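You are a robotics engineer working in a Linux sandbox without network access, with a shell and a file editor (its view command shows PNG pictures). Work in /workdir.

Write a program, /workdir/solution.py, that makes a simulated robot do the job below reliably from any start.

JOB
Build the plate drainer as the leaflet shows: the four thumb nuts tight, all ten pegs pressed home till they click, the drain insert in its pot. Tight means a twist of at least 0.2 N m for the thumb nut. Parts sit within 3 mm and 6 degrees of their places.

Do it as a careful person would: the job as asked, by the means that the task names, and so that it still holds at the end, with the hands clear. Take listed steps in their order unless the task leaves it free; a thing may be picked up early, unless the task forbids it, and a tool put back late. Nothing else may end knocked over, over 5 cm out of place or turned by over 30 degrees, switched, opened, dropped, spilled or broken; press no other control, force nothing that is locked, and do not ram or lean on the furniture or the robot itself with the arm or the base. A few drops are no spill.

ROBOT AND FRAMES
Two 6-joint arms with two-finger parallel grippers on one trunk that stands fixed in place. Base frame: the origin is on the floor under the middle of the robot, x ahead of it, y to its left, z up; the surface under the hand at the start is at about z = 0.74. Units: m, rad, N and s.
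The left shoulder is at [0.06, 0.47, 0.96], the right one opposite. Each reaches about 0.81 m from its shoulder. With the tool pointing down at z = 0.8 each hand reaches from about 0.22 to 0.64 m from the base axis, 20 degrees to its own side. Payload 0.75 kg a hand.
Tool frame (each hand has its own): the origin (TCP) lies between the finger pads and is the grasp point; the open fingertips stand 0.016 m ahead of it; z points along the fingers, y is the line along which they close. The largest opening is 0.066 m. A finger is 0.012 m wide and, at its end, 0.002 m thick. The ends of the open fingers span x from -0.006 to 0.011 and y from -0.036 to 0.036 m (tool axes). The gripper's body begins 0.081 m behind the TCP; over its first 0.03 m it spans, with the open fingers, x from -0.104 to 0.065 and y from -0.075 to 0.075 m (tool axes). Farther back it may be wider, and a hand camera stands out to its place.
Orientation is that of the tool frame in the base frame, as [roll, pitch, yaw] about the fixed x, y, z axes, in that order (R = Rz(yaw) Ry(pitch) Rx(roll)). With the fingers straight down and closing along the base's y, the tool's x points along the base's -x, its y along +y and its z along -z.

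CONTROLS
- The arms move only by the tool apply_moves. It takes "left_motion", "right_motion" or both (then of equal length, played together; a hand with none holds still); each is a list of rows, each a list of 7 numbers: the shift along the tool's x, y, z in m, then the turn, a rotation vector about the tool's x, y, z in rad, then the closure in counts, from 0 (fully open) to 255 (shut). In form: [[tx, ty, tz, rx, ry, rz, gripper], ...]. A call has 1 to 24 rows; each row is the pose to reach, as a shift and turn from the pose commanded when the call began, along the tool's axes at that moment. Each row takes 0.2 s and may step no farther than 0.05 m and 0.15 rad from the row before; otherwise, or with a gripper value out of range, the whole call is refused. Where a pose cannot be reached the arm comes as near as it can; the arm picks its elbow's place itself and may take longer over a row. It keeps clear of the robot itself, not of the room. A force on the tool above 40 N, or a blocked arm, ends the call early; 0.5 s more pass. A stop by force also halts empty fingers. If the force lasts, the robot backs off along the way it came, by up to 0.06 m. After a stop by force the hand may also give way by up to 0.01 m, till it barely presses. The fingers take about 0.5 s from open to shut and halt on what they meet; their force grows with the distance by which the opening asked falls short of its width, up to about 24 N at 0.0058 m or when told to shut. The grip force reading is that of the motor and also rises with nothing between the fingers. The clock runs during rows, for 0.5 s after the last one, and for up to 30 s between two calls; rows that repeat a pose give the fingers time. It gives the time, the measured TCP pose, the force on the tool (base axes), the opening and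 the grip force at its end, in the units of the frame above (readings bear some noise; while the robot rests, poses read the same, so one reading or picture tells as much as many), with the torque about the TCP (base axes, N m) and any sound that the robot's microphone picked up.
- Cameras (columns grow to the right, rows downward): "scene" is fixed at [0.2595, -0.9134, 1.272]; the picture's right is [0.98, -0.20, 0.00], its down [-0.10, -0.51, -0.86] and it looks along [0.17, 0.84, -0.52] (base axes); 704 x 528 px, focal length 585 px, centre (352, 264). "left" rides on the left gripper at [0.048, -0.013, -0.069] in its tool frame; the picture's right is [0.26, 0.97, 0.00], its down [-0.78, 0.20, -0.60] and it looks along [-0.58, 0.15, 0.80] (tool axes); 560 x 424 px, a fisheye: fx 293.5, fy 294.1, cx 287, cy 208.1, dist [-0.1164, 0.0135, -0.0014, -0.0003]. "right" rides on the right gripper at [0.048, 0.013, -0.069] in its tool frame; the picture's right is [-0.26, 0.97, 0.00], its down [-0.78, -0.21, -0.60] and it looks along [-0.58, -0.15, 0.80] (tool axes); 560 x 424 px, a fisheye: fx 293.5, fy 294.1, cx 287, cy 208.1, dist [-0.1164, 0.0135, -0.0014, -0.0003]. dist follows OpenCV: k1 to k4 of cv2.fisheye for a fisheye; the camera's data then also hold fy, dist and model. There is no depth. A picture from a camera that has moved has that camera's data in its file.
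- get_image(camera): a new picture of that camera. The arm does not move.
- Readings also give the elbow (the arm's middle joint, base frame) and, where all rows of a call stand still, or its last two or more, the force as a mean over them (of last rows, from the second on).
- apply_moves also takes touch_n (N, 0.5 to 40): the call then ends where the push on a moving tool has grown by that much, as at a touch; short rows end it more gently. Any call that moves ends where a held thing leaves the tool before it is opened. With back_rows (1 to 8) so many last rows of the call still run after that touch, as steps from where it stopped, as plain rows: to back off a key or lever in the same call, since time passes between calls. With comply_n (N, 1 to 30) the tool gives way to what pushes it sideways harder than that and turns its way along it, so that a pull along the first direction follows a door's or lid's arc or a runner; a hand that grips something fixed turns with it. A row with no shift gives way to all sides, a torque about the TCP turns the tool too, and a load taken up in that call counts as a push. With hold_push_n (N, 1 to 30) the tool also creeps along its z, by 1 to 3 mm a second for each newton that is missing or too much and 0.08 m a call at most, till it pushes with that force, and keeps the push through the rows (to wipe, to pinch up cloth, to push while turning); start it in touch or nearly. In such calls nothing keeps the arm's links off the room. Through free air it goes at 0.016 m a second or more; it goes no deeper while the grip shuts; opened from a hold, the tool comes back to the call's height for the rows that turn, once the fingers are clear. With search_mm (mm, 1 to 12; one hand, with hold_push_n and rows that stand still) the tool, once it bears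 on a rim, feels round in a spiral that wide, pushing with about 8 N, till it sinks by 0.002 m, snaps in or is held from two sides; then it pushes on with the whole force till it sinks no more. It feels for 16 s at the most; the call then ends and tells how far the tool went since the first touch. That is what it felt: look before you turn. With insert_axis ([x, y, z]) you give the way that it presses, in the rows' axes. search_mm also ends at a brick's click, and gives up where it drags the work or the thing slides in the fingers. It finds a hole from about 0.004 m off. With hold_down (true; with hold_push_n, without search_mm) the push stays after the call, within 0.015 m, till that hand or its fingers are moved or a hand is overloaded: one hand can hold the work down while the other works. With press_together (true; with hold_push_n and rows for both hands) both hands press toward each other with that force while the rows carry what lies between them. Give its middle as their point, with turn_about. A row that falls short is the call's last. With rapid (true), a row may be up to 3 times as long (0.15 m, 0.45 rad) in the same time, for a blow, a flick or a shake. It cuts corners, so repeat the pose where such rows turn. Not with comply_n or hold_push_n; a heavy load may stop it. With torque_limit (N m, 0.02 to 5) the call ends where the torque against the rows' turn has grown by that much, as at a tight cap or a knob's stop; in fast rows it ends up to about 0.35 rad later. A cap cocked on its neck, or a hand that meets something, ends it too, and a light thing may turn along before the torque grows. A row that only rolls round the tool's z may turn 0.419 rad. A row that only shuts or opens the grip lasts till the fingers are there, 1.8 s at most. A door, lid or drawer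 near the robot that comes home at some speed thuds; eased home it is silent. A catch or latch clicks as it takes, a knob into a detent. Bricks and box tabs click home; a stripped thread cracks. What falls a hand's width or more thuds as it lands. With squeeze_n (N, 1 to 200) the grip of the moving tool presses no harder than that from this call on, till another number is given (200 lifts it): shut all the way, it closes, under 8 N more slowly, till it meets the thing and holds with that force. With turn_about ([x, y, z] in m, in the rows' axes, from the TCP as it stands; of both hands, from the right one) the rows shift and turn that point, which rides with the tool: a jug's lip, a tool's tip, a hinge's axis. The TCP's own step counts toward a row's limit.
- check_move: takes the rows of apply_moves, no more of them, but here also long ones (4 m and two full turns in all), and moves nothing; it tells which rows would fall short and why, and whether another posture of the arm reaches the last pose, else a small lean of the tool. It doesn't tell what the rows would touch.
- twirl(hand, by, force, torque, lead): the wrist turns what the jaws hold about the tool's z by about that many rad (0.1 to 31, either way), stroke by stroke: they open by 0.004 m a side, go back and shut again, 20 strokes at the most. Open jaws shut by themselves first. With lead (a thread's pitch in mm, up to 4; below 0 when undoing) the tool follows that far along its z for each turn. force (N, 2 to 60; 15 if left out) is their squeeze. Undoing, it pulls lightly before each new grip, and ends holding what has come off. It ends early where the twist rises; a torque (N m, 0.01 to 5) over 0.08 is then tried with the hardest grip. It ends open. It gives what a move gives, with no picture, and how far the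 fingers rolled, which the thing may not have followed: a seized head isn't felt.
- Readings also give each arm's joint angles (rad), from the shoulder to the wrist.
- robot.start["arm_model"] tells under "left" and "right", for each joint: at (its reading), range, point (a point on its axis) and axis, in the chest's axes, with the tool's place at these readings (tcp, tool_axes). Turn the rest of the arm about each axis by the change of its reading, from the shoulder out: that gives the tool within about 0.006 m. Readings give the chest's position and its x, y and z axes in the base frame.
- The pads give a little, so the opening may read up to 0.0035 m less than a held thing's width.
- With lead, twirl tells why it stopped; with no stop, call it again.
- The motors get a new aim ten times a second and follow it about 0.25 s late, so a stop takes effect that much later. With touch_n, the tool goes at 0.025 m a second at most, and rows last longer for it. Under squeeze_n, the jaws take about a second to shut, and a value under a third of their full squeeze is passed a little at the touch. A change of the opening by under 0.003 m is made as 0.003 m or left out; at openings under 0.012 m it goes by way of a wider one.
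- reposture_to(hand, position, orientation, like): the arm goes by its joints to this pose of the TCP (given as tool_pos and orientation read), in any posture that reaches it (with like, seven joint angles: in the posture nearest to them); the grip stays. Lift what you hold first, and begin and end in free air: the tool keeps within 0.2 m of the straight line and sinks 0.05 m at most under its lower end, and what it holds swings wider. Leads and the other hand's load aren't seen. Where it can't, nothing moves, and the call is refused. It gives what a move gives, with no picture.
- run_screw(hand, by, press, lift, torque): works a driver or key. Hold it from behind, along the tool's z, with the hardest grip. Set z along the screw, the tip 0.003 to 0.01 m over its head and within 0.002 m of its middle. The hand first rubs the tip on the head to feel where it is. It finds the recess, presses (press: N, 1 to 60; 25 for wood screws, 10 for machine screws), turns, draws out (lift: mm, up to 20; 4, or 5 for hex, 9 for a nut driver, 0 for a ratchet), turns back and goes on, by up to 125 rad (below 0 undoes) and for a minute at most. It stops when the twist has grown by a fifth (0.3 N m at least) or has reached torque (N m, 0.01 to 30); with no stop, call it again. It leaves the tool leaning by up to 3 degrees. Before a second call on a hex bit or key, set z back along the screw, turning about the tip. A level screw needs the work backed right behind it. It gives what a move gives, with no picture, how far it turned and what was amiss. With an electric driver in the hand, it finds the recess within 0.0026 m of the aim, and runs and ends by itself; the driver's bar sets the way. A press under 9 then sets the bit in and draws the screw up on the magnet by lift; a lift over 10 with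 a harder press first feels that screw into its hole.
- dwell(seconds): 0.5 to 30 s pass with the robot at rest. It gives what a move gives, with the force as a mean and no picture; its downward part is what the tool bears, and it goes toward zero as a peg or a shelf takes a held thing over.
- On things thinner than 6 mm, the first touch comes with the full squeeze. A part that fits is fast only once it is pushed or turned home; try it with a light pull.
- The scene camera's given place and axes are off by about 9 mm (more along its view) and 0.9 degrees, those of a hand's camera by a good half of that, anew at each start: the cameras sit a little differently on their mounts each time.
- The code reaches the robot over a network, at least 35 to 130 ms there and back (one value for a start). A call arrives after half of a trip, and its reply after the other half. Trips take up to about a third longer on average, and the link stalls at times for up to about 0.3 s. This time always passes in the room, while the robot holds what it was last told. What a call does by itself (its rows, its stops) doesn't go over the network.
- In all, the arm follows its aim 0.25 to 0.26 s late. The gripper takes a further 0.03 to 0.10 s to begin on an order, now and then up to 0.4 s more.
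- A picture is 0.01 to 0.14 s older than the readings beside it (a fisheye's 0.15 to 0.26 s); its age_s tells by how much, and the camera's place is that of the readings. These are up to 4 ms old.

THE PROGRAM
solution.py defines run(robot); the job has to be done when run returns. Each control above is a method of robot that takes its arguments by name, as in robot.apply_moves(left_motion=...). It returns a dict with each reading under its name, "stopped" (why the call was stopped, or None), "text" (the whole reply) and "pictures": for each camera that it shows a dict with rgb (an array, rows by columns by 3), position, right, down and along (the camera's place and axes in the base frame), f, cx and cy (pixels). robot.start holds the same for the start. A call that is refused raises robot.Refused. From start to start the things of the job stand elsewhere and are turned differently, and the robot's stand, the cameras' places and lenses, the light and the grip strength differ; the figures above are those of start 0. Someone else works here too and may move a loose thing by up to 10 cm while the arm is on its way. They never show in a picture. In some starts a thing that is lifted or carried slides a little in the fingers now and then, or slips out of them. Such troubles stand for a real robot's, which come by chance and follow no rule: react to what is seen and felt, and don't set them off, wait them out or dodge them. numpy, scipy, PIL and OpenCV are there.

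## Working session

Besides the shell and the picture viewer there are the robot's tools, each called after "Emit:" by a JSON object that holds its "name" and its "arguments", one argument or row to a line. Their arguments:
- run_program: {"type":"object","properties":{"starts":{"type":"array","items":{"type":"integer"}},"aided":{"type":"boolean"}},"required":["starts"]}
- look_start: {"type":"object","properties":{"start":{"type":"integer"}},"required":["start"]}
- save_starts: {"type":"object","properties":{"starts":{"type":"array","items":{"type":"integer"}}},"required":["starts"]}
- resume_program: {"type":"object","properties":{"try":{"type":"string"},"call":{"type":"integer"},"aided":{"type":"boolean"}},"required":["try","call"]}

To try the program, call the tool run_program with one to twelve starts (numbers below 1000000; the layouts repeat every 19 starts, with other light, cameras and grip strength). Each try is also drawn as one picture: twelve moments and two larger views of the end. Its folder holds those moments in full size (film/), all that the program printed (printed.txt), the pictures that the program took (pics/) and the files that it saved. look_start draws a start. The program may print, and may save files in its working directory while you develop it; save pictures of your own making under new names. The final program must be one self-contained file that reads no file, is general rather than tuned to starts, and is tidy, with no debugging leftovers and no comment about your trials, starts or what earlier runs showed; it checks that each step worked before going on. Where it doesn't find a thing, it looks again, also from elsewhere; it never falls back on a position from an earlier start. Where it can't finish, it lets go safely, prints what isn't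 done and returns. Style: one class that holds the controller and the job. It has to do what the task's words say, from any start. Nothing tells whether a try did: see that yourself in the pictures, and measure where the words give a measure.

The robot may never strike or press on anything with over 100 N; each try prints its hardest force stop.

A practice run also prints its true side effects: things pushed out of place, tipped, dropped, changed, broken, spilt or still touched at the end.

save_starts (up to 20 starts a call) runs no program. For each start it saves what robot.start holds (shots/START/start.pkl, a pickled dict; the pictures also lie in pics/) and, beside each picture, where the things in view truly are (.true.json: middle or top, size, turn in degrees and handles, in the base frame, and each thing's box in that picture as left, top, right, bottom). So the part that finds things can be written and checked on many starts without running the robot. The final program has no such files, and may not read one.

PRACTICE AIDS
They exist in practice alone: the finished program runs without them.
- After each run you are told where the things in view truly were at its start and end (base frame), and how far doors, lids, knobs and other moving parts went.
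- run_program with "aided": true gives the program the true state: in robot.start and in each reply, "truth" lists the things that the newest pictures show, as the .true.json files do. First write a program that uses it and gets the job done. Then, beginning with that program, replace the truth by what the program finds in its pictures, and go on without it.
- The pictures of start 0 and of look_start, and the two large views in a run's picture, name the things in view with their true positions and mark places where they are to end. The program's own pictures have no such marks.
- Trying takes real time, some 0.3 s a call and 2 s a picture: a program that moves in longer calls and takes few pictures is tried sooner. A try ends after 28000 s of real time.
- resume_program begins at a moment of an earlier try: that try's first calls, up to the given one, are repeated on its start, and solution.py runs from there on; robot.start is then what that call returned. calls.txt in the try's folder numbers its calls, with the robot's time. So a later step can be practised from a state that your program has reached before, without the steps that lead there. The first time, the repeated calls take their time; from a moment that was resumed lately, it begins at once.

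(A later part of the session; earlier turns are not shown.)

View /workdir/v/s.png

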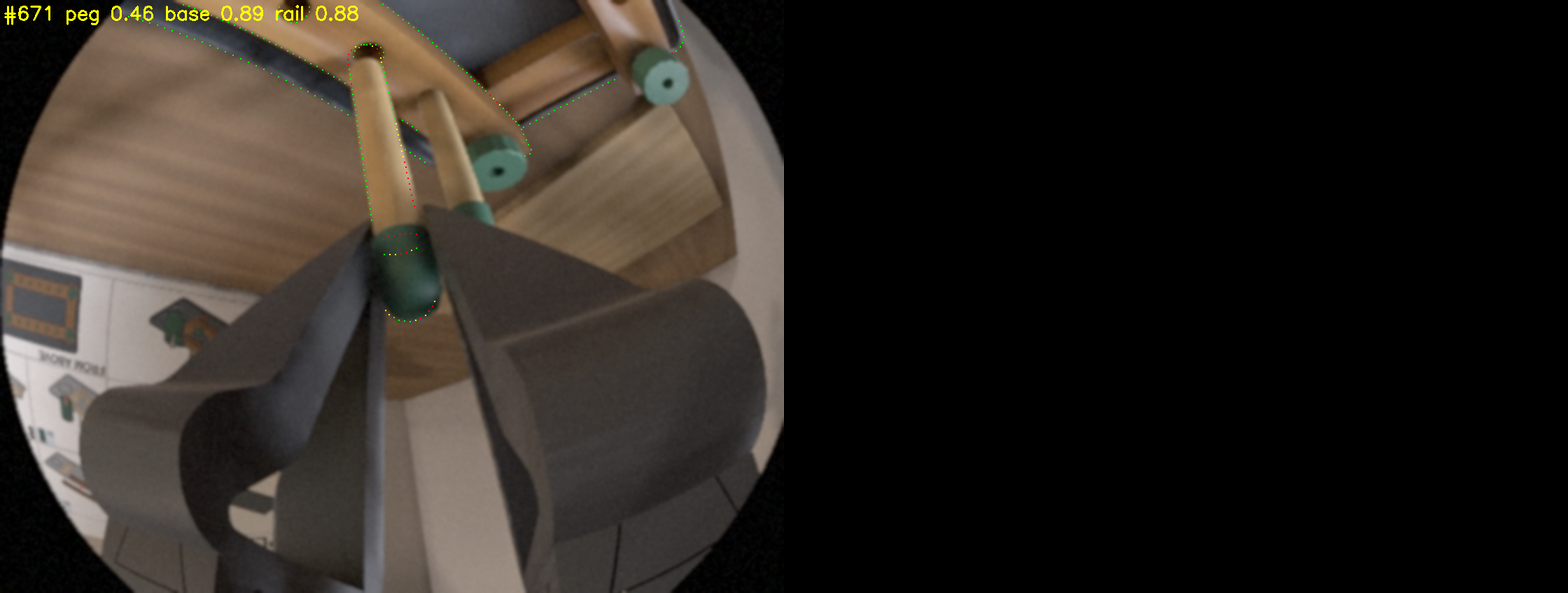

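```bash
cd /workdir; ls; wc -l src/*.py; cat src/f_job.py | head -500
```

```text
build.py
dev
ex
pics
py
runs
shots
solution.py
src
start0
v
   144 src/a_geo.py
   114 src/b_shape.py
   233 src/c_vision.py
   199 src/d_find.py
   272 src/e_plan.py
   750 src/f_job.py
   402 src/g_fit.py
  2114 total


# ---------------------------------------------------------------- the job

# The left hand's poses for the survey: x, y, z, yaw and tilt in degrees. The right mirrors them.
SURVEY = [(0.27, 0.15, 1.03, 0, 0), (0.40, 0.15, 1.00, 0, 0), (0.50, 0.15, 0.92, -20, 15),
          (0.42, 0.15, 0.90, -75, 25), (0.42, 0.19, 0.93, -140, 10), (0.42, 0.36, 0.97, -70, 10),
          (0.56, 0.40, 1.00, 0, 10), (0.56, 0.30, 0.98, 60, 0), (0.47, 0.15, 0.93, 80, -15),
          (0.47, 0.17, 0.93, 130, -28), (0.36, 0.30, 0.93, 20, 0), (0.42, 0.42, 1.02, 0, 0),
          (0.28, 0.40, 1.03, 0, 0)]
COUNTS = {"pot": 1, "peg": 10, "nut": 4, "rail": 2, "bearer": 2, "insert": 1, "board": 2}

# How far each joint stays from its aim while its angle falls, rests or rises: of itself,
# and per metre of the lever on which the hand's weight pulls at it.
LAG = np.array([[2.4, 0.7, 6.2, 2.0, 4.0, 3.3], [0, -2.8, -0.5, 0, 0.2, 0],
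                [-2.6, -6.4, -7.2, -2.0, -3.6, -3.8]]) / 1000
SAG = np.array([[0, shoulder, 0.021, 0.075, 0.06, 0] for shoulder in (0.091, 0.057, 0.022)])
STIFFNESS = np.array([100.0, 250.0, 230.0, 40.0, 130.0, 10.0])
DEAD = np.array([1.0, 1.2, 2.0, 3.0, 3.0, 3.0]) / 1000
ROLL_LIMIT = 2.85

# Where a part is tried on its seat, each time after a fresh look: outward from the shoulder, and across.
# A bar is tried along its length, away from the camera, since that is where a picture leaves most doubt.
PECKS = np.array([(0, 0), (0, 0), (-0.7, 0), (0.7, 0), (0, 0.7), (0, -0.7), (0, 0), (-1.4, 0), (1.4, 0),
                  (0, 1.4), (0, -1.4), (-2.2, 0), (2.2, 0), (0, 0)]) / 1000
BAR_PECKS = np.outer([-0.4, -0.4, -1.5, 0.7, -0.4, -2.7, -1.5, -3.9, 1.8, -0.4, -2.7, -5.1, -3.9, 0.7, 3], (0.001, 0))

# The grips on a rail's end for turning it end over end, and the tool's way over the middle of a free lane.
VAULT_GRIPS = [grip for grip in GRIPS["rail"] if grip.family[:2] == (np.pi, -0.75)]
VAULT = np.array([frame((-0.07, 0, 0.245), pointing(0, -1.05))]
                 + [frame((0.215 * np.sin(a) - 0.12, 0, 0.01 + 0.2 * np.cos(a)), pointing(0, -1.05 * np.cos(a) ** 0.5))
                    for a in np.linspace(0.3, 1.57, 9)]) @ shift(z=-0.012)


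def seats():
    """Where each part goes on the base, in the leaflet's order, and how deep it sinks to get there."""
    def seat(name, kind, u, v, z, depth, yaw=0.0):
        return Record(name=name, kind=kind, pose=shift(u, v, z) @ spin(z=yaw), depth=depth)

    (left, far), (right, near) = STUDS[0], STUDS[3]
    middle, rows = (left + right) / 2, (("far", far), ("near", near))
    sides = (("right", right), ("left", left))
    return ([seat(f"{side} bearer", "bearer", u, 0, 0.014, 0.042, np.pi / 2) for side, u in sides]
            + [seat(f"{row} rail", "rail", middle, v, 0.031, 0.026) for row, v in rows]
            + [seat(f"{row} {side} nut", "nut", u, v, 0.047, 0.008) for side, u in sides for row, v in rows]
            + [seat(f"peg {number} of the {row} row", "peg", middle + u, v, 0.069, 0.0135)
               for row, v in rows for number, u in enumerate(PEG_HOLES, 1)]
            + [seat("pot", "pot", RING, 0, 0.046, 0.011), seat("insert", "insert", RING, 0, 0.059, 0.077)])


def raised(pose, height):
    return shift(z=height) @ pose


def between(start, goals, step, turn):
    """Evenly spaced poses along straight lines through the goals."""
    path = []
    for goal in goals:
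        whole = gap(start, goal)
        count = int(max(size(whole[:3]) / step, size(whole[3:]) / turn)) + 1
        path += [nudged(start, whole * (index + 1) / count) for index in range(count)]
        start = goal
    return path


def eased(start, path):
    """A path with a gentle start and a gentle end."""
    path = [nudged(start, gap(start, path[0]) * 0.35)] + path
    return path[:-1] + [nudged(path[-2], gap(*path[-2:]) * share) for share in (0.6, 0.88, 1)]


def hand_tilt(in_hand):
    """How far the hand is tilted against the axis of a part that lies so in it."""
    return np.arctan2(in_hand[0, 2], -in_hand[2, 2])


def off_seat(kind, pose, goal):
    """How far sideways the underside of a part is from its goal."""
    return size((pose @ sole(kind))[:2, 3] - goal[:2, 3])


def outside_base(pose, points):
    """How far points lie outside the footprint of a base that stands at a pose."""
    return (np.abs(carry(inverse(pose), points)[..., :2]) - (0.1675, 0.085)).max(-1)


class DrainerJob:
    """Controls both arms and builds the drainer."""

    def __init__(self, robot):
        self.robot, self.troubles = robot, (LookupError, ValueError, InterruptedError, robot.Refused)
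        self.arms = [Record(name=name, side=side, shoulder=shift(0.06, side * 0.47, 0.96),
                            root=shift(0.06, side * 0.47, 0.96), offsets=np.zeros(6), mount=None,
                            learned=np.zeros((3, 6)), opening=0.066, held=None, in_step=False, setbacks=[])
                     for name, side in (("left", 1), ("right", -1))]
        self.things, self.open_seats = [], seats()
        self.base = self.place = self.edge = self.field = self.allowed = None
        self.ground = np.full(GRID_X.shape, TABLE + 0.13)
        self.heard = ""
        self.read(robot.start)
        for arm in self.arms:
            arm.command = arm.reading

    # ------------------------------------------------------------ moving

    def read(self, reply):
        self.heard += str(reply.get("heard", ""))
        for arm in self.arms:
            axes = Rotation.from_euler("xyz", reply[arm.name + "_orientation"]).as_matrix()
            arm.reading = frame(reply[arm.name + "_tool_pos"], axes)
            arm.joints = backward(inverse(arm.shoulder) @ arm.reading)[0][0]
            arm.pose = arm.root @ forward(arm.joints + arm.offsets)[0]
            arm.width = reply[arm.name + "_grip_width"]
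            arm.twist = -np.dot(reply[arm.name + "_ft_torque"], arm.pose[:3, 2])
            if arm.held:
                arm.held.pose = arm.pose @ arm.in_hand
        return reply

    def reposture(self, arm, pose):
        """Goes to a pose by the joints, after which the commanded pose is known exactly."""
        joints = backward(inverse(arm.root) @ pose)[0][0] - arm.offsets
        command = arm.shoulder @ forward(joints - self.lag(arm, joints, np.ones(6, int)))[0]
        with suppress(self.robot.Refused):
            self.read(self.robot.reposture_to(
                hand=arm.name, position=command[:3, 3].tolist(),
                orientation=Rotation.from_matrix(command[:3, :3]).as_euler("xyz").tolist()))
            arm.command, arm.in_step = command, True

    def play(self, rows, **options):
        """Plays rows of six numbers per arm. Tells whether they all ran.

        Here and below, an InterruptedError names a part that is no longer where it was thought to be.
        """
        motions = {}
        for arm, steps in rows:
            counts = round(255 * (1 - arm.opening / 0.066))
            motions[arm.name + "_motion"] = [[*map(float, step), counts] for step in steps]
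        reply = self.read(self.robot.apply_moves(**motions, **options))
        done = not reply["stopped"] and "short by" not in reply["text"]
        for arm, steps in rows:
            arm.command = arm.command @ twist(steps[-1]) if done else arm.reading
        for arm in self.arms:
            arm.in_step &= done
        for arm in self.arms:
            if arm.held and arm.width < arm.hold.width - 0.0055:
                thing, arm.held = arm.held, None
                raise InterruptedError(thing)
        return done

    def send(self, plans):
        """Takes each arm through its commanded poses, in as many calls as that needs."""
        paths = [(arm, between(arm.command, commands, 0.049, 0.148)) for arm, commands in plans]
        count = max(len(path) for _, path in paths)
        paths = [(arm, path + path[-1:] * (count - len(path))) for arm, path in paths]
        return all(self.play([(arm, [gap(np.eye(4), inverse(arm.command) @ pose)
                                     for pose in path[first:first + 20]]) for arm, path in paths])
                   for first in range(0, count, 20))

    @staticmethod
    def lag(arm, joints, way):
        """How far the joints will stay from their aims, each falling (0), resting (1) or rising (2)."""
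        levers = -leverage(joints, shift(z=-0.1))[2]
        return (LAG + arm.learned + SAG * levers)[way, np.arange(6)]

    def learn(self, arm, gain):
        """Takes over a share of the lag that was not foreseen in a move through free air."""
        aim = backward(inverse(arm.shoulder) @ arm.command)[0][0]
        error = np.clip(arm.joints - aim - self.lag(arm, arm.joints, arm.way), -0.006, 0.006)
        arm.learned[arm.way, np.arange(6)] += gain * error * (arm.way != 1)
        arm.learned[1] = (arm.learned[0] + arm.learned[2]) / 2

    def steer(self, arm, poses, push=0.0):
        """The commands that make a soft arm pass through true poses and end with a downward push."""
        passed, arm.way, aims = arm.joints, np.ones(6, int), []
        for joints in backward(inverse(arm.root) @ np.array(poses))[0] - arm.offsets:
            moved = np.abs(joints - passed) > DEAD
            arm.way = np.where(moved, np.where(joints > passed, 2, 0), arm.way)
            passed = np.where(moved, joints, passed)
            aims.append(joints - self.lag(arm, joints, arm.way))
        if push:
            aims[-1] = aims[-1] - push * leverage(joints, np.eye(4))[2] / STIFFNESS
        return list(arm.shoulder @ forward(aims))

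    def move(self, arm, goals, step=0.01, push=0.0, wait=1):
        """Moves the tool along straight lines. Tells whether nothing stopped it or held it up."""
        path = between(arm.pose, goals, step, 0.135)
        commands = self.steer(arm, eased(arm.pose, path) if step > 0.02 else path, push)
        return self.send([(arm, commands + commands[-1:] * wait)]) and abs(arm.pose[2, 3] - path[-1][2, 3]) < 0.008

    def jog(self, arm, turn, rows=1, brace=0.0):
        """Turns some joints by so much. Friction holds the others, which may be braced for a push."""
        arm.way = 1 + np.sign(turn).astype(int)
        steps = arm.joints + np.outer(np.r_[1:rows + 1, rows] / rows, turn)
        steps[-2:] -= brace * (turn == 0) * leverage(arm.joints, arm.in_hand)[2] / STIFFNESS
        return self.send([(arm, list(arm.shoulder @ forward(steps - self.lag(arm, steps[-1], arm.way))))])

    def bow(self, arm, depth, brace=0.0):
        """Lowers or raises the held part by the shoulder alone, which keeps closest to its line."""
        shoulder = -depth / leverage(arm.joints, arm.in_hand)[2, 1]
        return self.jog(arm, np.eye(6)[1] * shoulder, int(abs(depth) / 0.005) + 1, brace)

    def move_both(self, paths):
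        plans = [(arm, self.steer(arm, path)) for arm, path in zip(self.arms, paths)]
        return self.send([(arm, commands + commands[-1:]) for arm, commands in plans])

    def settle(self, arm, goal, within):
        """Moves to a pose in free air, and corrects what is left over along each axis."""
        for _ in range(3):
            if not self.move(arm, [goal]):
                return False
            self.learn(arm, 0.2)
            if size(gap(arm.pose, goal)[:3] / within) < 1:
                break
        return True

    def fall_in_step(self, arm):
        """After a stop, the commanded pose is in doubt till the arm has been sent somewhere by its joints."""
        if not arm.in_step:
            self.reposture(arm, arm.pose)

    def grip(self, arm, opening):
        """Sets the fingers, with the arm at ease where it is."""
        arm.opening = min(opening, 0.066)
        return self.send([(arm, self.steer(arm, [arm.pose]))]) and self.fingers_there(arm)

    def fingers_there(self, arm):
        if arm.opening and abs(arm.width - arm.opening) > 0.004:
            return self.play([(arm, [np.zeros(6)])])
        return True

    def land(self, without=None):
        return relief(self.ground, [thing for thing in self.things if thing is not without])

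    def travel(self, arm, goal):
        """Goes to a tool pose over everything on the way, once the other arm has made room."""
        other = self.arms[arm is self.arms[0]]
        if size(other.pose[:2, 3] - other.root[:2, 3]) > 0.3:
            self.park(other)
        return self.cross(arm, goal)

    def cross(self, arm, goal):
        self.fall_in_step(arm)
        points = [BODY, fingers(max(arm.width, arm.opening))[::3]]
        if arm.held:
            points.append(carry(arm.in_hand, SKINS[arm.held.kind][::5]))
        return self.move(arm, route(arm, goal, self.land(arm.held), np.vstack(points)), step=0.044)

    def park(self, arm):
        self.cross(arm, frame((0.29, arm.side * 0.42, 1.02), pointing(0)))

    # ------------------------------------------------------------ seeing

    def picture(self, arm):
        picture = self.robot.get_image(camera=arm.name)["pictures"][arm.name]
        rgb = cv2.GaussianBlur(picture["rgb"].astype(np.float32), (0, 0), 0.7)
        lens = {key: picture[key] for key in ("f", "fy", "cx", "cy", "dist")}
        rows, columns = np.indices(rgb.shape[:2])
        inside = np.hypot(columns - lens["cx"], rows - lens["cy"]) < 0.945 * lens["f"]
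        blank = np.where(np.pad(inside[2:-2, 2:-2], 2), -9, 9).astype(np.float32)
        given = frame(picture["position"], squared([picture[key] for key in ("right", "down", "along")]))
        return Record(arm=arm, lens=lens, rgb=rgb, blank=blank, given=given, reading=arm.reading, width=arm.width)

    @staticmethod
    def register(view):
        """Works out where a view's camera truly was, and what the fingers hide in it."""
        arm = view.arm
        view.joints = backward(inverse(arm.shoulder) @ view.given @ inverse(arm.given_mount))[0][0]
        view.camera = arm.root @ forward(view.joints + arm.offsets)[0] @ arm.mount
        view.hand = view.blank.copy()
        for part in finger_shape(view.width):
            paint(view.hand, view.lens, inverse(arm.mount), part, 9, 3)
        view.cover = view.hand
        return view

    def look(self, arm):
        return self.register(self.picture(arm))

    def survey(self, swerve):
        """Pictures of the whole table from both hands."""
        def pose(arm, x, y, z, yaw, tilt):
            return frame((x, arm.side * y, z), pointing(arm.side * np.radians(yaw + swerve), np.radians(tilt)))

        for arm in self.arms[::-1]:
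            self.reposture(arm, pose(arm, *SURVEY[0]))
        views = []
        for stop in SURVEY:
            self.move_both([between(arm.pose, [pose(arm, *stop)], 0.04, 0.135) for arm in self.arms])
            views += [self.picture(arm) for arm in self.arms]
        return views

    def calibrate(self, views):
        """Finds the base, and the errors of both arms and their cameras from how they see it."""
        for arm in self.arms:
            own = [view for view in views if view.arm is arm]
            given = np.mean([inverse(view.reading) @ view.given for view in own], 0)
            arm.given_mount = frame(given[:3, 3], squared(given[:3, :3].T))
            arm.fingers = find_fingers(own, arm.given_mount)
            arm.mount = inverse(arm.fingers) @ arm.given_mount
        base, near = None, [view for view in views if abs(view.reading[1, 3]) < 0.38]
        wide, narrow = ([0.015] * 3 + [0.05] * 3, (20, 12, 6, 4)), ([0.004] * 3 + [0.015] * 3, (10, 6, 4))
        for manner, enough in ((wide, 0.68), (wide, 0.64), (narrow, 0.6)):
            sightings = []
            for view in map(self.register, near):
                if base is None:
                    guesses = spot_base(view, frame((0.52, 0, TABLE), rot(-UP * np.pi / 2)), 0.14, 0.4)
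                else:
                    guesses = [shift(x, y) @ base for x, y in AROUND * 0.018 * (manner is wide)]
                result = best_fit(SHAPES["base"], guesses, [view], *manner, enough=enough + 0.05 * (manner is wide))
                if result.score > enough and result.count > 120:
                    sightings.append((view, result))
            if not sightings:
                return
            base = self.adjust(sightings)
        for view in views:
            self.register(view)
        if all(sum(view.arm is arm for view, _ in sightings) > 2 for arm in self.arms):
            self.base = Record(kind="base", pose=base, seat=None)

    def adjust(self, sightings):
        """Fits joint offsets, camera mounts and shoulder places so that all sightings of the base agree."""
        middle = np.median([result.pose for _, result in sightings], 0)
        start = frame((*middle[:2, 3], TABLE), rot(UP * heading(middle[:, 0])))
        doubt = np.r_[0.02, 0.012, 0.015, 0.05, 0.04, 0.05, [0.006] * 3, [0.008] * 3, [0.003] * 6]
        weights = []
        for view, result in sightings:
            swing = lever(result.pose[:3, 3] - view.camera[:3, 3]) * ([0.0004] * 3 + [0.0015] * 3)
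            weights.append(np.linalg.cholesky(np.linalg.inv(np.linalg.inv(result.info) + swing @ swing.T)).T)

        def misfit(values):
            base, misses = nudged(start, np.r_[values[36:38], 0, 0, 0, values[38]]), []
            for arm, own in zip(self.arms, values[:36].reshape(2, 18)):
                arm.offsets, arm.root = own[:6], arm.shoulder @ twist(own[12:])
                arm.mount = inverse(twist(own[6:12])) @ arm.given_mount
                misses += [own / doubt, gap(twist(own[6:12]), arm.fingers) / [7e-4, 7e-4, 1e-3, 3e-3, 4e-3, 3e-3]]
            tools = forward([view.joints + view.arm.offsets for view, _ in sightings])
            for (view, result), tool, weight in zip(sightings, tools, weights):
                camera = view.arm.root @ tool @ view.arm.mount
                misses.append(weight @ gap(result.pose, view.camera @ inverse(camera) @ base))
            return np.concatenate(misses)

        values = np.concatenate([np.r_[arm.offsets, gap(np.eye(4), arm.fingers), np.zeros(6)]
                                 for arm in self.arms] + [np.zeros(3)])
        for loss in ("soft_l1", "cauchy"):
            values = least_squares(misfit, values, x_scale=0.01, loss=loss, f_scale=1.5, ftol=1e-4).x
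        misfit(values)
        return nudged(start, np.r_[values[36:38], 0, 0, 0, values[38]])

    def take_stock(self, views):
        """Finds the parts, and chooses the place to work at."""
        self.things = [self.base]
        self.map_table(views)
        for kind, count in COUNTS.items():
            enough = 0.42 if kind in ("peg", "board") else 0.5
            self.things += discover(kind, count, views, self.things, self.field, enough)
        self.map_table(views)
        self.place = self.work_place()

    def complete_stock(self, views):
        """Looks from close by for the parts that the survey has left in doubt."""
        for kind in HOLDS:
            with suppress(LookupError):
                while len(self.of_kind(kind)) < COUNTS[kind]:
                    hints = discover(kind, 1, views, self.things, self.field, 0.25) + [self.base]
                    self.search(kind, hints[0].pose[:3, 3])

    def map_table(self, views):
        """Maps the table with what stands fixed on and about it."""
        pegs = [thing.pose[:3, 3] for thing in self.of_kind("peg")]
        middle = np.median(pegs, 0)[1] + 0.305 if pegs else self.base.pose[1, 3]
        self.edge, slope, foot = table_bounds(views, middle)
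        ahead, aside = GRID_X - self.edge, GRID_Y - middle
        leaflet = np.clip(1.9 * (GRID_X - foot - slope * GRID_Y + 0.003), 0, 0.26) * (np.abs(aside) < 0.225)
        basket = 0.09 * ((ahead > 0.28) & (aside < -0.437) | (ahead > 0.355) & (aside < -0.412))
        stand = 0.1 * (GRID_X < 0.195)
        holders = np.zeros(GRID_X.shape)
        for x, y, _ in pegs:
            holders[(np.abs(GRID_X - x) < 0.013) & (np.abs(GRID_Y - y) < 0.024)] = 0.034
        fixtures = np.maximum.reduce([leaflet, basket, stand])
        self.ground, self.field = TABLE + np.maximum(fixtures, holders), fixtures < 0.02
        self.allowed = (ahead > 0.015) & (ahead < 0.45) & (np.abs(aside) < 0.58) & (self.ground == TABLE)

    def of_kind(self, kind):
        return [thing for thing in self.things if thing.kind == kind]

    def loose(self):
        """The parts that are not yet fitted and can be put anywhere."""
        return [thing for thing in self.things if thing.kind in HOLDS and thing.kind != "peg" and not thing.seat]

    def cover_others(self, view, thing):
        cover_up(view, [other for other in self.things if other is not thing and other.kind != "board"])

    def fit_base(self, guesses, views):
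        """The best fit of the base from rough guesses, each with the fitted parts moved along."""
        best = Record(score=0.0, pose=self.base.pose)
        for pose in guesses:
            for _ in range(3):
                moved = pose @ inverse(self.base.pose)
                things = [Record(kind=thing.kind, pose=moved @ thing.pose if thing.seat else thing.pose)
                          for thing in self.things if thing.kind in HOLDS]
                for view in views:
                    cover_up(view, things)
                result = fit(SHAPES["base"], pose, views, [0.01, 0.01, 0.002, 0.01, 0.01, 0.05], (24, 12, 6, 4))
                pose = result.pose
            if result.score > best.score and result.count > 30 + 17 * len(views):
                best = result
        return best

    def sight_base(self, view):
        """The base's pose as this view has it. What lies on the base is moved along with it."""
        self.cover_others(view, self.base)
        result = fit(SHAPES["base"], self.base.pose, [view], [0.003, 0.003, 0.0018, 0.005, 0.005, 0.02], (14, 8, 4))
        if result.score < 0.6:
            result = max(result, self.fit_base([self.base.pose], [view]), key=lambda some: some.score)
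            if result.score < 0.5:
                return None
        self.shift_base(result.pose)
        return result.pose

    def shift_base(self, pose):
        old, pose = self.base.pose, frame((*pose[:2, 3], TABLE), rot(UP * heading(pose[:, 0])))
        for thing in self.things:
            if outside_base(old, thing.pose[:3, 3]) < 0 and all(thing is not arm.held for arm in self.arms):
                thing.pose = pose @ inverse(old) @ thing.pose
        self.base.pose = pose

    def sight_loose(self, thing, view):
        """Checks that a loose part lies about where it was, and refines its pose."""
        tilt = 0.015 if lean(thing.pose) < 0.03 else 0.06
        self.cover_others(view, thing)
        result = best_fit(SHAPES[thing.kind], [shift(x, y) @ thing.pose for x, y in AROUND * 0.005], [view],
                          [0.003, 0.003, 0.0015, tilt, tilt, 0.04], (14, 8, 4), enough=0.5)
        result = either_way(thing.kind, result, [view])
        if result.score < 0.38 or result.count < 20:
            raise InterruptedError(thing)
        thing.pose = result.pose

    def sight_held(self, arm, view, foot=False):
        """Refines where the held part lies in the hand. Tells whether it was seen there.

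        A peg swivels easily between the pads, so its foot is looked for along the whole swing.
        """
        own = [Record(lens=view.lens, rgb=view.rgb, cover=view.hand, camera=arm.mount)]
        parts, doubt = SHAPES[arm.held.kind], [0.002, 0.0015 if foot else 0.0007, 0.002, 0.02, 0.05, 0.02]
        pads = np.array([0.003, 0, 0.008])
        best = None
        for x, z, pitch in [(0, 0, 0)] + list(product((-0.004, 0.004), (0, 0.006), (-0.12, 0.12))):
            result = fit(parts, shift(x, 0, z) @ spin(y=pitch) @ arm.in_hand, own, doubt, (16, 8, 4), pads)
            if best is None or result.score > best.score + 0.03:
                best = result
            if best.score > 0.6:
                break
        seen = best.score > 0.3
        if foot and seen:
            swings = [frame(pads) @ spin(y=pitch) @ frame(-pads) for pitch in np.arange(-0.5, 0.51, 0.05)]
            best = best_fit(parts + [FOOT], [swing @ best.pose for swing in swings], own, doubt, about=pads)
            if best.score < 0.7:
                guesses = [shift(x, 0, z) @ swing @ arm.in_hand for x, z in AROUND * 0.004 for swing in swings]
                best = best_fit(parts + [FOOT], [best.pose] + guesses, own, doubt, about=pads)
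            seen = best.scores[-1] > 0.5
        if seen:
            arm.in_hand = best.pose
            arm.held.pose = arm.pose @ arm.in_hand
        return seen

    def look_round(self, place):
        """Pictures of a place from three sides."""
        arm = min(self.arms, key=lambda arm: size(place[:2] - arm.root[:2, 3]))
        outward = place[:2] - arm.root[:2, 3]
        over = arm.root[:2, 3] + unit(outward) * np.clip(size(outward), 0.25, 0.57)
        land, views = self.land(), []
        arm.opening = 0.066
        for turn in (-1.5, 0, 1.5):
            poses = np.array([frame((*over, z), pointing(heading(outward) + turn, 0.2, heading(outward)))
                              for z in (0.9, 0.94, 0.98, 1.02)])
            clear = clearance(land.wide, poses, np.r_[BODY, fingers(0.066)]) > 0.03
            self.travel(arm, poses[np.argmax(clear) if clear.any() else -1])
            views.append(self.look(arm))
        return views

    def search(self, kind, last_seen):
        """Looks for a part of a kind that is not accounted for: where it last was, then everywhere."""
        places = [np.array([self.edge + ahead, y]) for ahead in (0.1, 0.27) for y in (-0.45, -0.15, 0.15, 0.45)]
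        views = []
        for place in [last_seen[:2]] + sorted(places, key=lambda place: size(place - last_seen[:2])):
            views += self.look_round(place)
            found = discover(kind, 1, views[-9:], self.things, self.field, 0.56)
            if found:
                break
        else:
            found = discover(kind, 1, views, self.things, self.field, 0.4)
        if not found:
            raise LookupError(f"the next {kind} was not found")
        self.things += found

    def persist(self, step, *arguments):
        """Tries a step. If a part goes astray in it, that part is looked for and the step gives None."""
        try:
            return step(*arguments)
        except InterruptedError as astray:
            thing, = astray.args
```

```bash
cd /workdir; cat src/g_fit.py
```

```text
    # ------------------------------------------------------------ starting parts on their seats

    def aim(self, seat, view):
        """A seat's pose as a view has it, from the thing that receives the new part."""
        base = self.sight_base(view)
        goal = (self.base.pose if base is None else base) @ seat.pose
        hosts = self.of_kind({"peg": "rail", "insert": "pot", "nut": base is None and "rail"}.get(seat.kind))
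        host = min((thing for thing in hosts if thing.seat), default=None,
                   key=lambda thing: size(thing.seat.pose[:3, 3] - seat.pose[:3, 3]))
        cover_up(view, [thing for thing in self.things if thing is not host and thing.kind in HOLDS])
        if host:
            guess = goal @ inverse(seat.pose) @ host.seat.pose
            best = max((fit(SHAPES[host.kind], raised(guess, height), [view], [0.002] * 3 + [0.008] * 3, (8, 4, 4),
                            carry(goal, [0, 0, -0.03])) for height in (0, 0.002, -0.002)), key=lambda some: some.score)
            if best.score > 0.45 and best.count > 40:
                base = best.pose @ inverse(host.seat.pose)
                goal = base @ seat.pose
                if host.kind == "rail":
                    self.shift_base(base)
        return None if base is None else goal

    def tool_for(self, arm, goal, near):
        """The tool pose, nearest to a given one, that puts the held part at a goal."""
        kind, part = arm.held.kind, near @ arm.in_hand
        if kind == "nut":
            axes = rot(np.cross(near[:3, 2], -UP)) @ near[:3, :3]
            return frame(goal[:3, 3] - axes @ arm.in_hand[:3, 3], axes)
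        if kind in ROUND:
            axes = Rotation.align_vectors([goal[:3, 2]], [part[:3, 2]])[0].as_matrix() @ part[:3, :3]
            return frame(goal[:3, 3], axes) @ inverse(arm.in_hand)
        return goal @ spin(z=np.pi * (goal[:3, 0] @ part[:3, 0] < 0)) @ inverse(arm.in_hand)

    def aside(self, seat):
        """The shift toward the base's middle from which a bar does not hide its studs."""
        across = seat.pose[:3, 1] * np.sign(seat.pose[:3, 1] @ seat.pose[:3, 3])
        return frame(-0.035 * (seat.kind not in ROUND) * self.base.pose[:3, :3] @ across)

    def line_up(self, arm, seat, tool, touched):
        """Brings the held part over its seat. Gives the tool pose that would seat it, as seen from there.

        A picture leaves some doubt along the line of sight; where the part has touched, that is settled.
        """
        height, blind = seat.depth + (0.007 if seat.kind == "peg" else 0.011), 0
        for _ in range(5):
            hover = self.aside(seat) @ raised(tool, height + 0.012 * blind)
            miss = gap(arm.pose, hover)
            if size(miss[:2]) > 0.005 or abs(miss[2]) > 0.004 or size(miss[3:]) > 0.035:
                self.move(arm, [raised(arm.pose, max(miss[2], 0)), hover], step=0.008)
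            view = self.look(arm)
            seen = self.sight_held(arm, view, seat.kind == "peg") or (blind > 1 and seat.kind != "peg")
            goal = self.aim(seat, view) if seen else None
            if goal is None:
                blind += 1
                if blind > 2:
                    break
                continue
            if touched is not None:
                line = carry(goal @ sole(seat.kind), UP * seat.depth) - view.camera[:3, 3]
                error = (touched @ arm.in_hand)[2, 3] - goal[2, 3] - seat.depth
                goal = frame(line / line[2] * np.clip(error, -0.003, 0.003)) @ goal
            tool, earlier = self.tool_for(arm, goal, tool), tool
            miss = gap(earlier, tool)
            if backward(inverse(arm.root) @ tool)[1][0] > 0.597:
                break
            if size(miss[:2]) < 0.005 and size(miss[3:]) < 0.05:
                if blind or seat.kind not in ROUND:
                    self.move(arm, [raised(tool, seat.depth + 0.008)])
                return tool
        return None

    def trim(self, arm, tool, point, with_roll):
        """Sets waist and wrist so that a bow takes a point of the hand to where a tool pose has it."""
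        joints, axes = [0, 1, 4] + [5] * with_roll, [0, 1, 2] + [5] * with_roll
        for _ in range(5):
            slopes = (leverage(arm.joints, point) * np.c_[[1, 1, 1, 0, 0, 0.1]])[np.ix_(axes, joints)]
            miss = (gap(arm.pose @ point, tool @ point) * [1, 1, 1, 0, 0, 0.1])[axes]
            turn = np.zeros(6)
            turn[joints] = np.linalg.solve(slopes.T @ slopes + 1e-4 * np.eye(len(joints)), slopes.T @ miss)
            turn[joints] *= np.abs(turn[joints]) * size(slopes.T) > 0.0006
            turn[1] = 0
            if not turn.any() or not self.jog(arm, turn):
                break
            self.learn(arm, 0.25)

    def enter(self, arm, seat, tool, out, across):
        """Tries the held part on its seat, a little off its aim. Tells whether it found its way in."""
        line = tool[:3, 3] - arm.root[:3, 3] if seat.kind in ROUND else -tool[:3, 0]
        outward = unit(line * [1, 1, 0])
        mouth = frame(out * outward + across * np.cross(UP, outward)) @ raised(tool, seat.depth)
        self.trim(arm, mouth, arm.in_hand @ sole(seat.kind), seat.kind not in ROUND)
        self.bow(arm, 0.005 - self.inside(arm, seat, tool), 2)
        for count in range(5 * (seat.kind == "peg")):
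            before = self.inside(arm, seat, tool)
            self.bow(arm, 0.008 + 0.0012 * count, 4 + count)
            if not min(before + 0.0005, 0.003) < self.inside(arm, seat, tool) < 0.0077:
                break
        return self.inside(arm, seat, tool) > {"nut": 0.0006, "peg": 0.006}.get(seat.kind, 0.0025)

    @staticmethod
    def inside(arm, seat, tool):
        """How far the held part is below the mouth of its seat."""
        return (tool @ arm.in_hand)[2, 3] + seat.depth - arm.held.pose[2, 3]

    def wiggle(self, arm):
        """Circles the held part in a small spiral, by the wrist alone."""
        angles = np.arange(1, 13) * 2 * np.pi / 5.6
        radii = np.linspace(0.001, 0.003, 12) / size(arm.in_hand[:3, 3] + UP * HAND)
        centre = arm.command
        self.send([(arm, [centre @ shift(z=-HAND) @ spin(r * np.cos(a), r * np.sin(a)) @ shift(z=HAND)
                          for r, a in zip(radii, angles)] + [centre])])

    def sink(self, arm, tool):
        """Slides a part that has found its way in down to a tool pose. Tells whether it got there."""
        for _ in range(3 + int((arm.pose[2, 3] - tool[2, 3]) / 0.012)):
            height = max(tool[2, 3] - 0.002, arm.pose[2, 3] - 0.014)
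            self.move(arm, [frame((*arm.pose[:2, 3], height), tool[:3, :3])], step=0.005)
            if arm.pose[2, 3] > height + 0.0045:
                self.wiggle(arm)
            if arm.pose[2, 3] < tool[2, 3] + 0.0025:
                return True
        return False

    def lodge(self, arm, seat, tool):
        """Gets a part that has found its way in so far that it can be let go. Tells whether it was."""
        thing, goal = arm.held, self.base.pose @ seat.pose
        if seat.kind == "nut":
            start = arm.joints[5]
            self.roll(arm, ROLL_LIMIT - start, lead=THREAD, torque_limit=0.14)
            if self.inside(arm, seat, tool) > 0.0048:
                self.roll(arm, start - arm.joints[5], lead=THREAD)
                return False
            arm.held, thing.pose = None, raised(goal, 0.005)
            return True
        if seat.kind == "peg":
            depth = (tool @ arm.in_hand)[2, 3] + seat.depth
            sunk = self.clicked() or (self.sight_held(arm, self.look(arm)) and thing.pose[2, 3] < depth - 0.005)
        else:
            sunk = self.sink(arm, tool)
        if sunk:
            thing.pose = raised(goal, thing.pose[2, 3] - goal[2, 3])
            self.let_go(arm, arm.hold.width + 0.012)
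        return sunk

    def start(self, arm, seat):
        """Brings the held part to its seat and starts it there. Tells whether it did."""
        goal = self.base.pose @ seat.pose
        tools = goal @ TURNINGS[seat.kind] @ inverse(arm.in_hand)
        cost, index = cheapest(arm, shift(z=0.003) @ tools, arm.hold.width + 0.002, self.land(arm.held))
        if cost == np.inf or (seat.kind == "peg" and not -0.75 < hand_tilt(arm.in_hand) < 0.4):
            return False
        tool, touched, self.heard = self.tool_for(arm, goal, tools[index]), None, ""
        self.travel(arm, self.aside(seat) @ raised(tool, seat.depth + 0.024))
        for offset in PECKS if seat.kind in ROUND else BAR_PECKS:
            tool = self.line_up(arm, seat, tool, touched)
            if tool is None:
                break
            if self.enter(arm, seat, tool, *offset) and self.lodge(arm, seat, tool):
                return True
            depth = self.inside(arm, seat, tool)
            touched = arm.pose if depth < 0.0025 and seat.kind in ROUND else None
            if depth > 0.004:
                self.move(arm, [raised(arm.pose, depth + 0.008)], step=0.006)
            else:
                self.bow(arm, -depth - 0.008)
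        arm.setbacks.append(tools[index])
        return False

    def fit_in(self, arm, seat, ends):
        """Starts the held part on its seat, or else puts it down and makes sure of the base."""
        tilts = [grip.tilt for grip in ends[arm.name] if grip.seats and seat.kind == "peg"]
        for tilt in tilts[:1] * 3:
            if self.start(arm, seat):
                return
            self.swivel(arm, tilt)
        if not self.start(arm, seat):
            self.set_aside(arm, ends)
            self.find_base()
            self.bring_base(leeway=1)

    def fetch(self, seat, stuck):
        """Takes the handiest loose part of its kind to a seat, or else to a place where it is handier.

        Parts that have fallen over or onto the base come first, if the hand can get at them.
        """
        kind, land = seat.kind, self.land()
        loose = [thing for thing in self.of_kind(kind) if not thing.seat]
        if not loose:
            return self.search(kind, self.base.pose[:3, 3])
        fallen = [thing for thing in loose if (outside_base(self.base.pose, thing.pose[:3, 3]) < 0
                                               or (kind == "peg" and lean(thing.pose) > 0.5)) and self.takes(thing)]
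        loose = sorted(stuck or fallen or loose, key=lambda thing: size(thing.pose[:2, 3] - self.base.pose[:2, 3]))
        ends = endings(self.arms, kind, self.base.pose @ seat.pose, land)
        options = [(way, thing) for thing in loose
                   for way in ways(self.arms, kind, thing.pose, land, lambda arm: ends[arm.name])[:1]]
        if not options:
            loose.sort(key=lambda thing: lean(thing.pose))
            return any(self.restage(thing, ends) for thing in loose) or self.make_room(loose[0])
        way, thing = min(options, key=lambda option: option[0].cost)
        return self.pick(thing, way) and self.fit_in(way.arm, seat, ends)

    # ------------------------------------------------------------ making parts fast

    def standing(self, arm, thing, seat):
        """Looks how high over its seat a part stands, from farther off too if need be."""
        tilt = {"nut": 0.005, "peg": 0.1}.get(seat.kind, 0.02)
        mouth = sole(seat.kind) @ shift(z=seat.depth)
        stands = [shift(z=height) for height in np.arange(0, seat.depth, 0.004)]
        if seat.kind == "peg":
            stands = [mouth @ spin(x, y) @ inverse(mouth) @ shift(z=0.005)
                      for x, y in product((0, 0.06, -0.06, 0.12, -0.12), repeat=2)]
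        for _ in range(2):
            view = self.look(arm)
            goal = self.aim(seat, view)
            if goal is not None:
                cover_up(view, [other for other in self.things if other is not thing and other.kind in HOLDS])
                best = best_fit(SHAPES[seat.kind], goal @ stands, [view], [0.001, 0.001, 0.002, tilt, tilt, 0.01],
                                (14, 8, 4), (goal @ mouth)[:3, 3])
                if best.score > 0.38 and off_seat(seat.kind, best.pose, goal) < 0.0045:
                    thing.pose = best.pose
                    return best.pose[2, 3] - goal[2, 3]
            self.move(arm, [raised(arm.pose, 0.03)])
        raise InterruptedError(thing)

    def hand_over(self, thing, opening):
        """The arm that is over a part, or is brought there."""
        place = thing.pose[:3, 3]
        arm = min(self.arms, key=lambda arm: size(arm.pose[:2, 3] - place[:2]))
        if size(arm.pose[:2, 3] - place[:2]) > 0.04:
            arm = min(self.arms, key=lambda arm: size(arm.root[:2, 3] - place[:2]))
            arm.opening = opening
            top = carry(thing.pose, SKINS[thing.kind])[:, 2].max()
            self.travel(arm, frame((*place[:2], top + 0.04), pointing(heading(place - arm.root[:3, 3]))))
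        return arm

    def roll(self, arm, angle, step=0.41, lead=0.0, **options):
        """Turns the hand about its axis, along a thread of the given lead, and lets it come to rest."""
        count = int(abs(angle) / step) + 1
        shares = np.r_[1:count + 1, count, count] / count
        return self.play([(arm, np.outer(shares * angle, [0, 0, lead / (2 * np.pi), 0, 0, 1]))], **options)

    def stroke(self, arm, step):
        """Turns the nut in the fingers as far as the wrist goes. Tells whether it became tight."""
        for _ in range(10):
            room = ROLL_LIMIT - arm.joints[5]
            if room < 0.1 or arm.width < 0.021:
                break
            free = self.roll(arm, min(room, 20 * step), step, THREAD, torque_limit=0.14)
            if (not free or arm.twist > 0.16) and self.tighten(arm):
                return True
        if arm.width < 0.021:
            self.let_go(arm, 0.046)
        return False

    def tighten(self, arm):
        """Turns on in small steps while the nut resists, bearing down so that the base stays put."""
        twists = []
        while len(twists) < 14 and arm.joints[5] < ROLL_LIMIT + 0.05 and arm.width > 0.021:
            self.move(arm, [arm.pose @ spin(z=0.085)], push=5)
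            twists.append(arm.twist)
            if len(twists) > 1 and max(twists[-2:]) < 0.12:
                break
            if sum(twist > 0.3 for twist in twists) > 1 or sum(twist > 0.26 for twist in twists) > 5:
                return True
        return False

    def screw(self, nut, seat):
        """Runs a nut down its stud, with a fresh look and grip for each stroke, till it is tight.

        The strokes make the base creep, so it is drawn back by the nut in between.
        """
        arm = self.hand_over(nut, 0.046)
        for _ in range(18):
            self.grip(arm, 0.046)
            self.fall_in_step(arm)
            self.move(arm, [raised(arm.pose, 0.005)])
            self.roll(arm, -ROLL_LIMIT - arm.joints[5])
            left = self.standing(arm, nut, seat)
            axes = rot(np.cross(arm.pose[:3, 2], -UP)) @ arm.pose[:3, :3]
            tool = frame(nut.pose[:3, 3] + UP * max(0.0085, 0.012 - left), axes) @ shift(-0.002, -0.0012)
            if not (self.settle(arm, tool, 0.0018) and self.grip(arm, 0) and arm.width < 0.0275):
                continue
            if self.stroke(arm, 0.41 if left > 0.002 else 0.15):
                self.let_go(arm, 0.04)
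                return self.standing(arm, nut, seat) < 0.003
            creep = (self.place @ seat.pose)[:2, 3] - nut.pose[:2, 3]
            if left < 0.004 and size(creep) > 0.007 and arm.width > 0.021:
                before = arm.pose[:2, 3]
                self.move(arm, [shift(*unit(creep) * 0.008) @ arm.pose], step=0.004)
                self.shift_base(shift(*arm.pose[:2, 3] - before) @ self.base.pose)
        self.let_go(arm, 0.04)
        return False

    def pressing(self, peg):
        """The arm and the tool pose with which shut fingertips touch the top of a peg's cap."""
        dome, land, options = carry(peg.pose, [0, 0, 0.0365]), self.land(peg), []
        for arm in self.arms:
            outward = heading(dome - arm.root[:3, 3])
            turns_and_tilts = np.array(list(product((0, 0.5, -0.5, 1.5, -1.5), (0, 0.1, 0.2, 0.3))))
            tools = np.array([frame(dome, pointing(outward + turn, tilt, outward)) @ shift(-0.004, 0, -0.0218)
                              for turn, tilt in turns_and_tilts])
            cost, index = cheapest(arm, tools, 0.004, land, np.abs(turns_and_tilts) @ (0.2, 8))
            options.append((cost + 2 * (size(arm.pose[:2, 3] - dome[:2]) > 0.06), arm, tools[index]))
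        return min(options, key=lambda option: option[0])[1:]

    def press(self, peg, seat):
        """Pushes a peg down by its cap, ever harder, till it clicks or bears the whole force at its full depth.

        A peg that leans may jam, so the harder pushes also draw its cap over the hole.
        """
        for _ in range(3):
            arm, tool = self.pressing(peg)
            arm.opening = 0.036
            self.travel(arm, raised(tool, 0.022))
            left = self.standing(arm, peg, seat)
            if self.clicked():
                break
            tool, straight = (frame(carry(pose, [0, 0, 0.0365]), tool[:3, :3]) @ shift(-0.004, 0, -0.0218)
                              for pose in (peg.pose, self.base.pose @ seat.pose))
            home = tool[2, 3] - left
            self.grip(arm, 0)
            self.settle(arm, raised(tool, 0.008), (0.0012, 0.0012, 0.02))
            depths = []
            for push in (3, 9, 14, 19, 24, 28, 32):
                height = min(arm.pose[2, 3] - 0.002, home + 0.003)
                place = (tool if push < 12 else straight)[:2, 3]
                self.move(arm, [frame((*place, height), tool[:3, :3])], step=0.004, push=push, wait=2)
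                depths.append(home - arm.pose[2, 3])
                if self.clicked() or depths[-1] > 0.006:
                    break
            self.move(arm, [raised(arm.pose, 0.02)])
            if self.clicked():
                break
            if -0.001 < min(depths) <= max(depths) < 0.004:
                print(f"No click was heard from {seat.name}, but it bears the whole force at its full depth.")
                return True
            arm.setbacks.append(tool)
        return self.clicked()

    def clicked(self):
        return "snap" in self.heard or "click" in self.heard

    def check(self, thing, seat):
        """Sees that a part which only has to lie in its place does so."""
        leeway = {"pot": 0.005, "insert": 0.012}.get(seat.kind, 0.003)
        return self.standing(self.hand_over(thing, 0.05), thing, seat) < leeway

    def install(self, seat):
        """Fills one seat."""
        make_fast = {"nut": self.screw, "peg": self.press}.get(seat.kind, self.check)
        failures = 0
        for _ in range(14):
            goal = self.base.pose @ seat.pose
            started = [thing for thing in self.of_kind(seat.kind)
                       if off_seat(seat.kind, thing.pose, goal) < 0.006 and lean(thing.pose) < 0.2]
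            if not started or (failures == 2 and seat.kind != "nut"):
                self.persist(self.fetch, seat, started)
                failures = 0
                continue
            fast = self.persist(make_fast, started[0], seat)
            if fast:
                started[0].pose, started[0].seat = self.base.pose @ seat.pose, seat
                return
            failures += fast is not None
        raise LookupError(f"the {seat.name} could not be fitted")

    def prepare(self):
        """Surveys the table, from other angles too if need be, and takes stock of it."""
        views = []
        for swerve in (0, -20):
            views += self.survey(swerve)
            self.calibrate(views)
            if self.base:
                self.read(self.robot.dwell(seconds=0.5))
                self.take_stock(views)
                return self.complete_stock(views)
        raise LookupError("the drainer's base was not found")

    def retire(self, arm):
        """Puts down what a hand still holds, and takes it clear of the work."""
        with suppress(*self.troubles):
            if arm.held:
                self.set_aside(arm, {other.name: [] for other in self.arms})
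        with suppress(*self.troubles):
            self.park(arm)

    def run(self):
        try:
            self.prepare()
            while self.open_seats:
                self.bring_base()
                self.install(self.open_seats[0])
                self.open_seats.pop(0)
            print("The drainer is built.")
        except self.troubles as trouble:
            print(f"Stopped: {trouble}. Not done:", ", ".join(seat.name for seat in self.open_seats))
        for arm in sorted(self.arms, key=lambda arm: not arm.held):
            self.retire(arm)


def run(robot):
    DrainerJob(robot).run()
```

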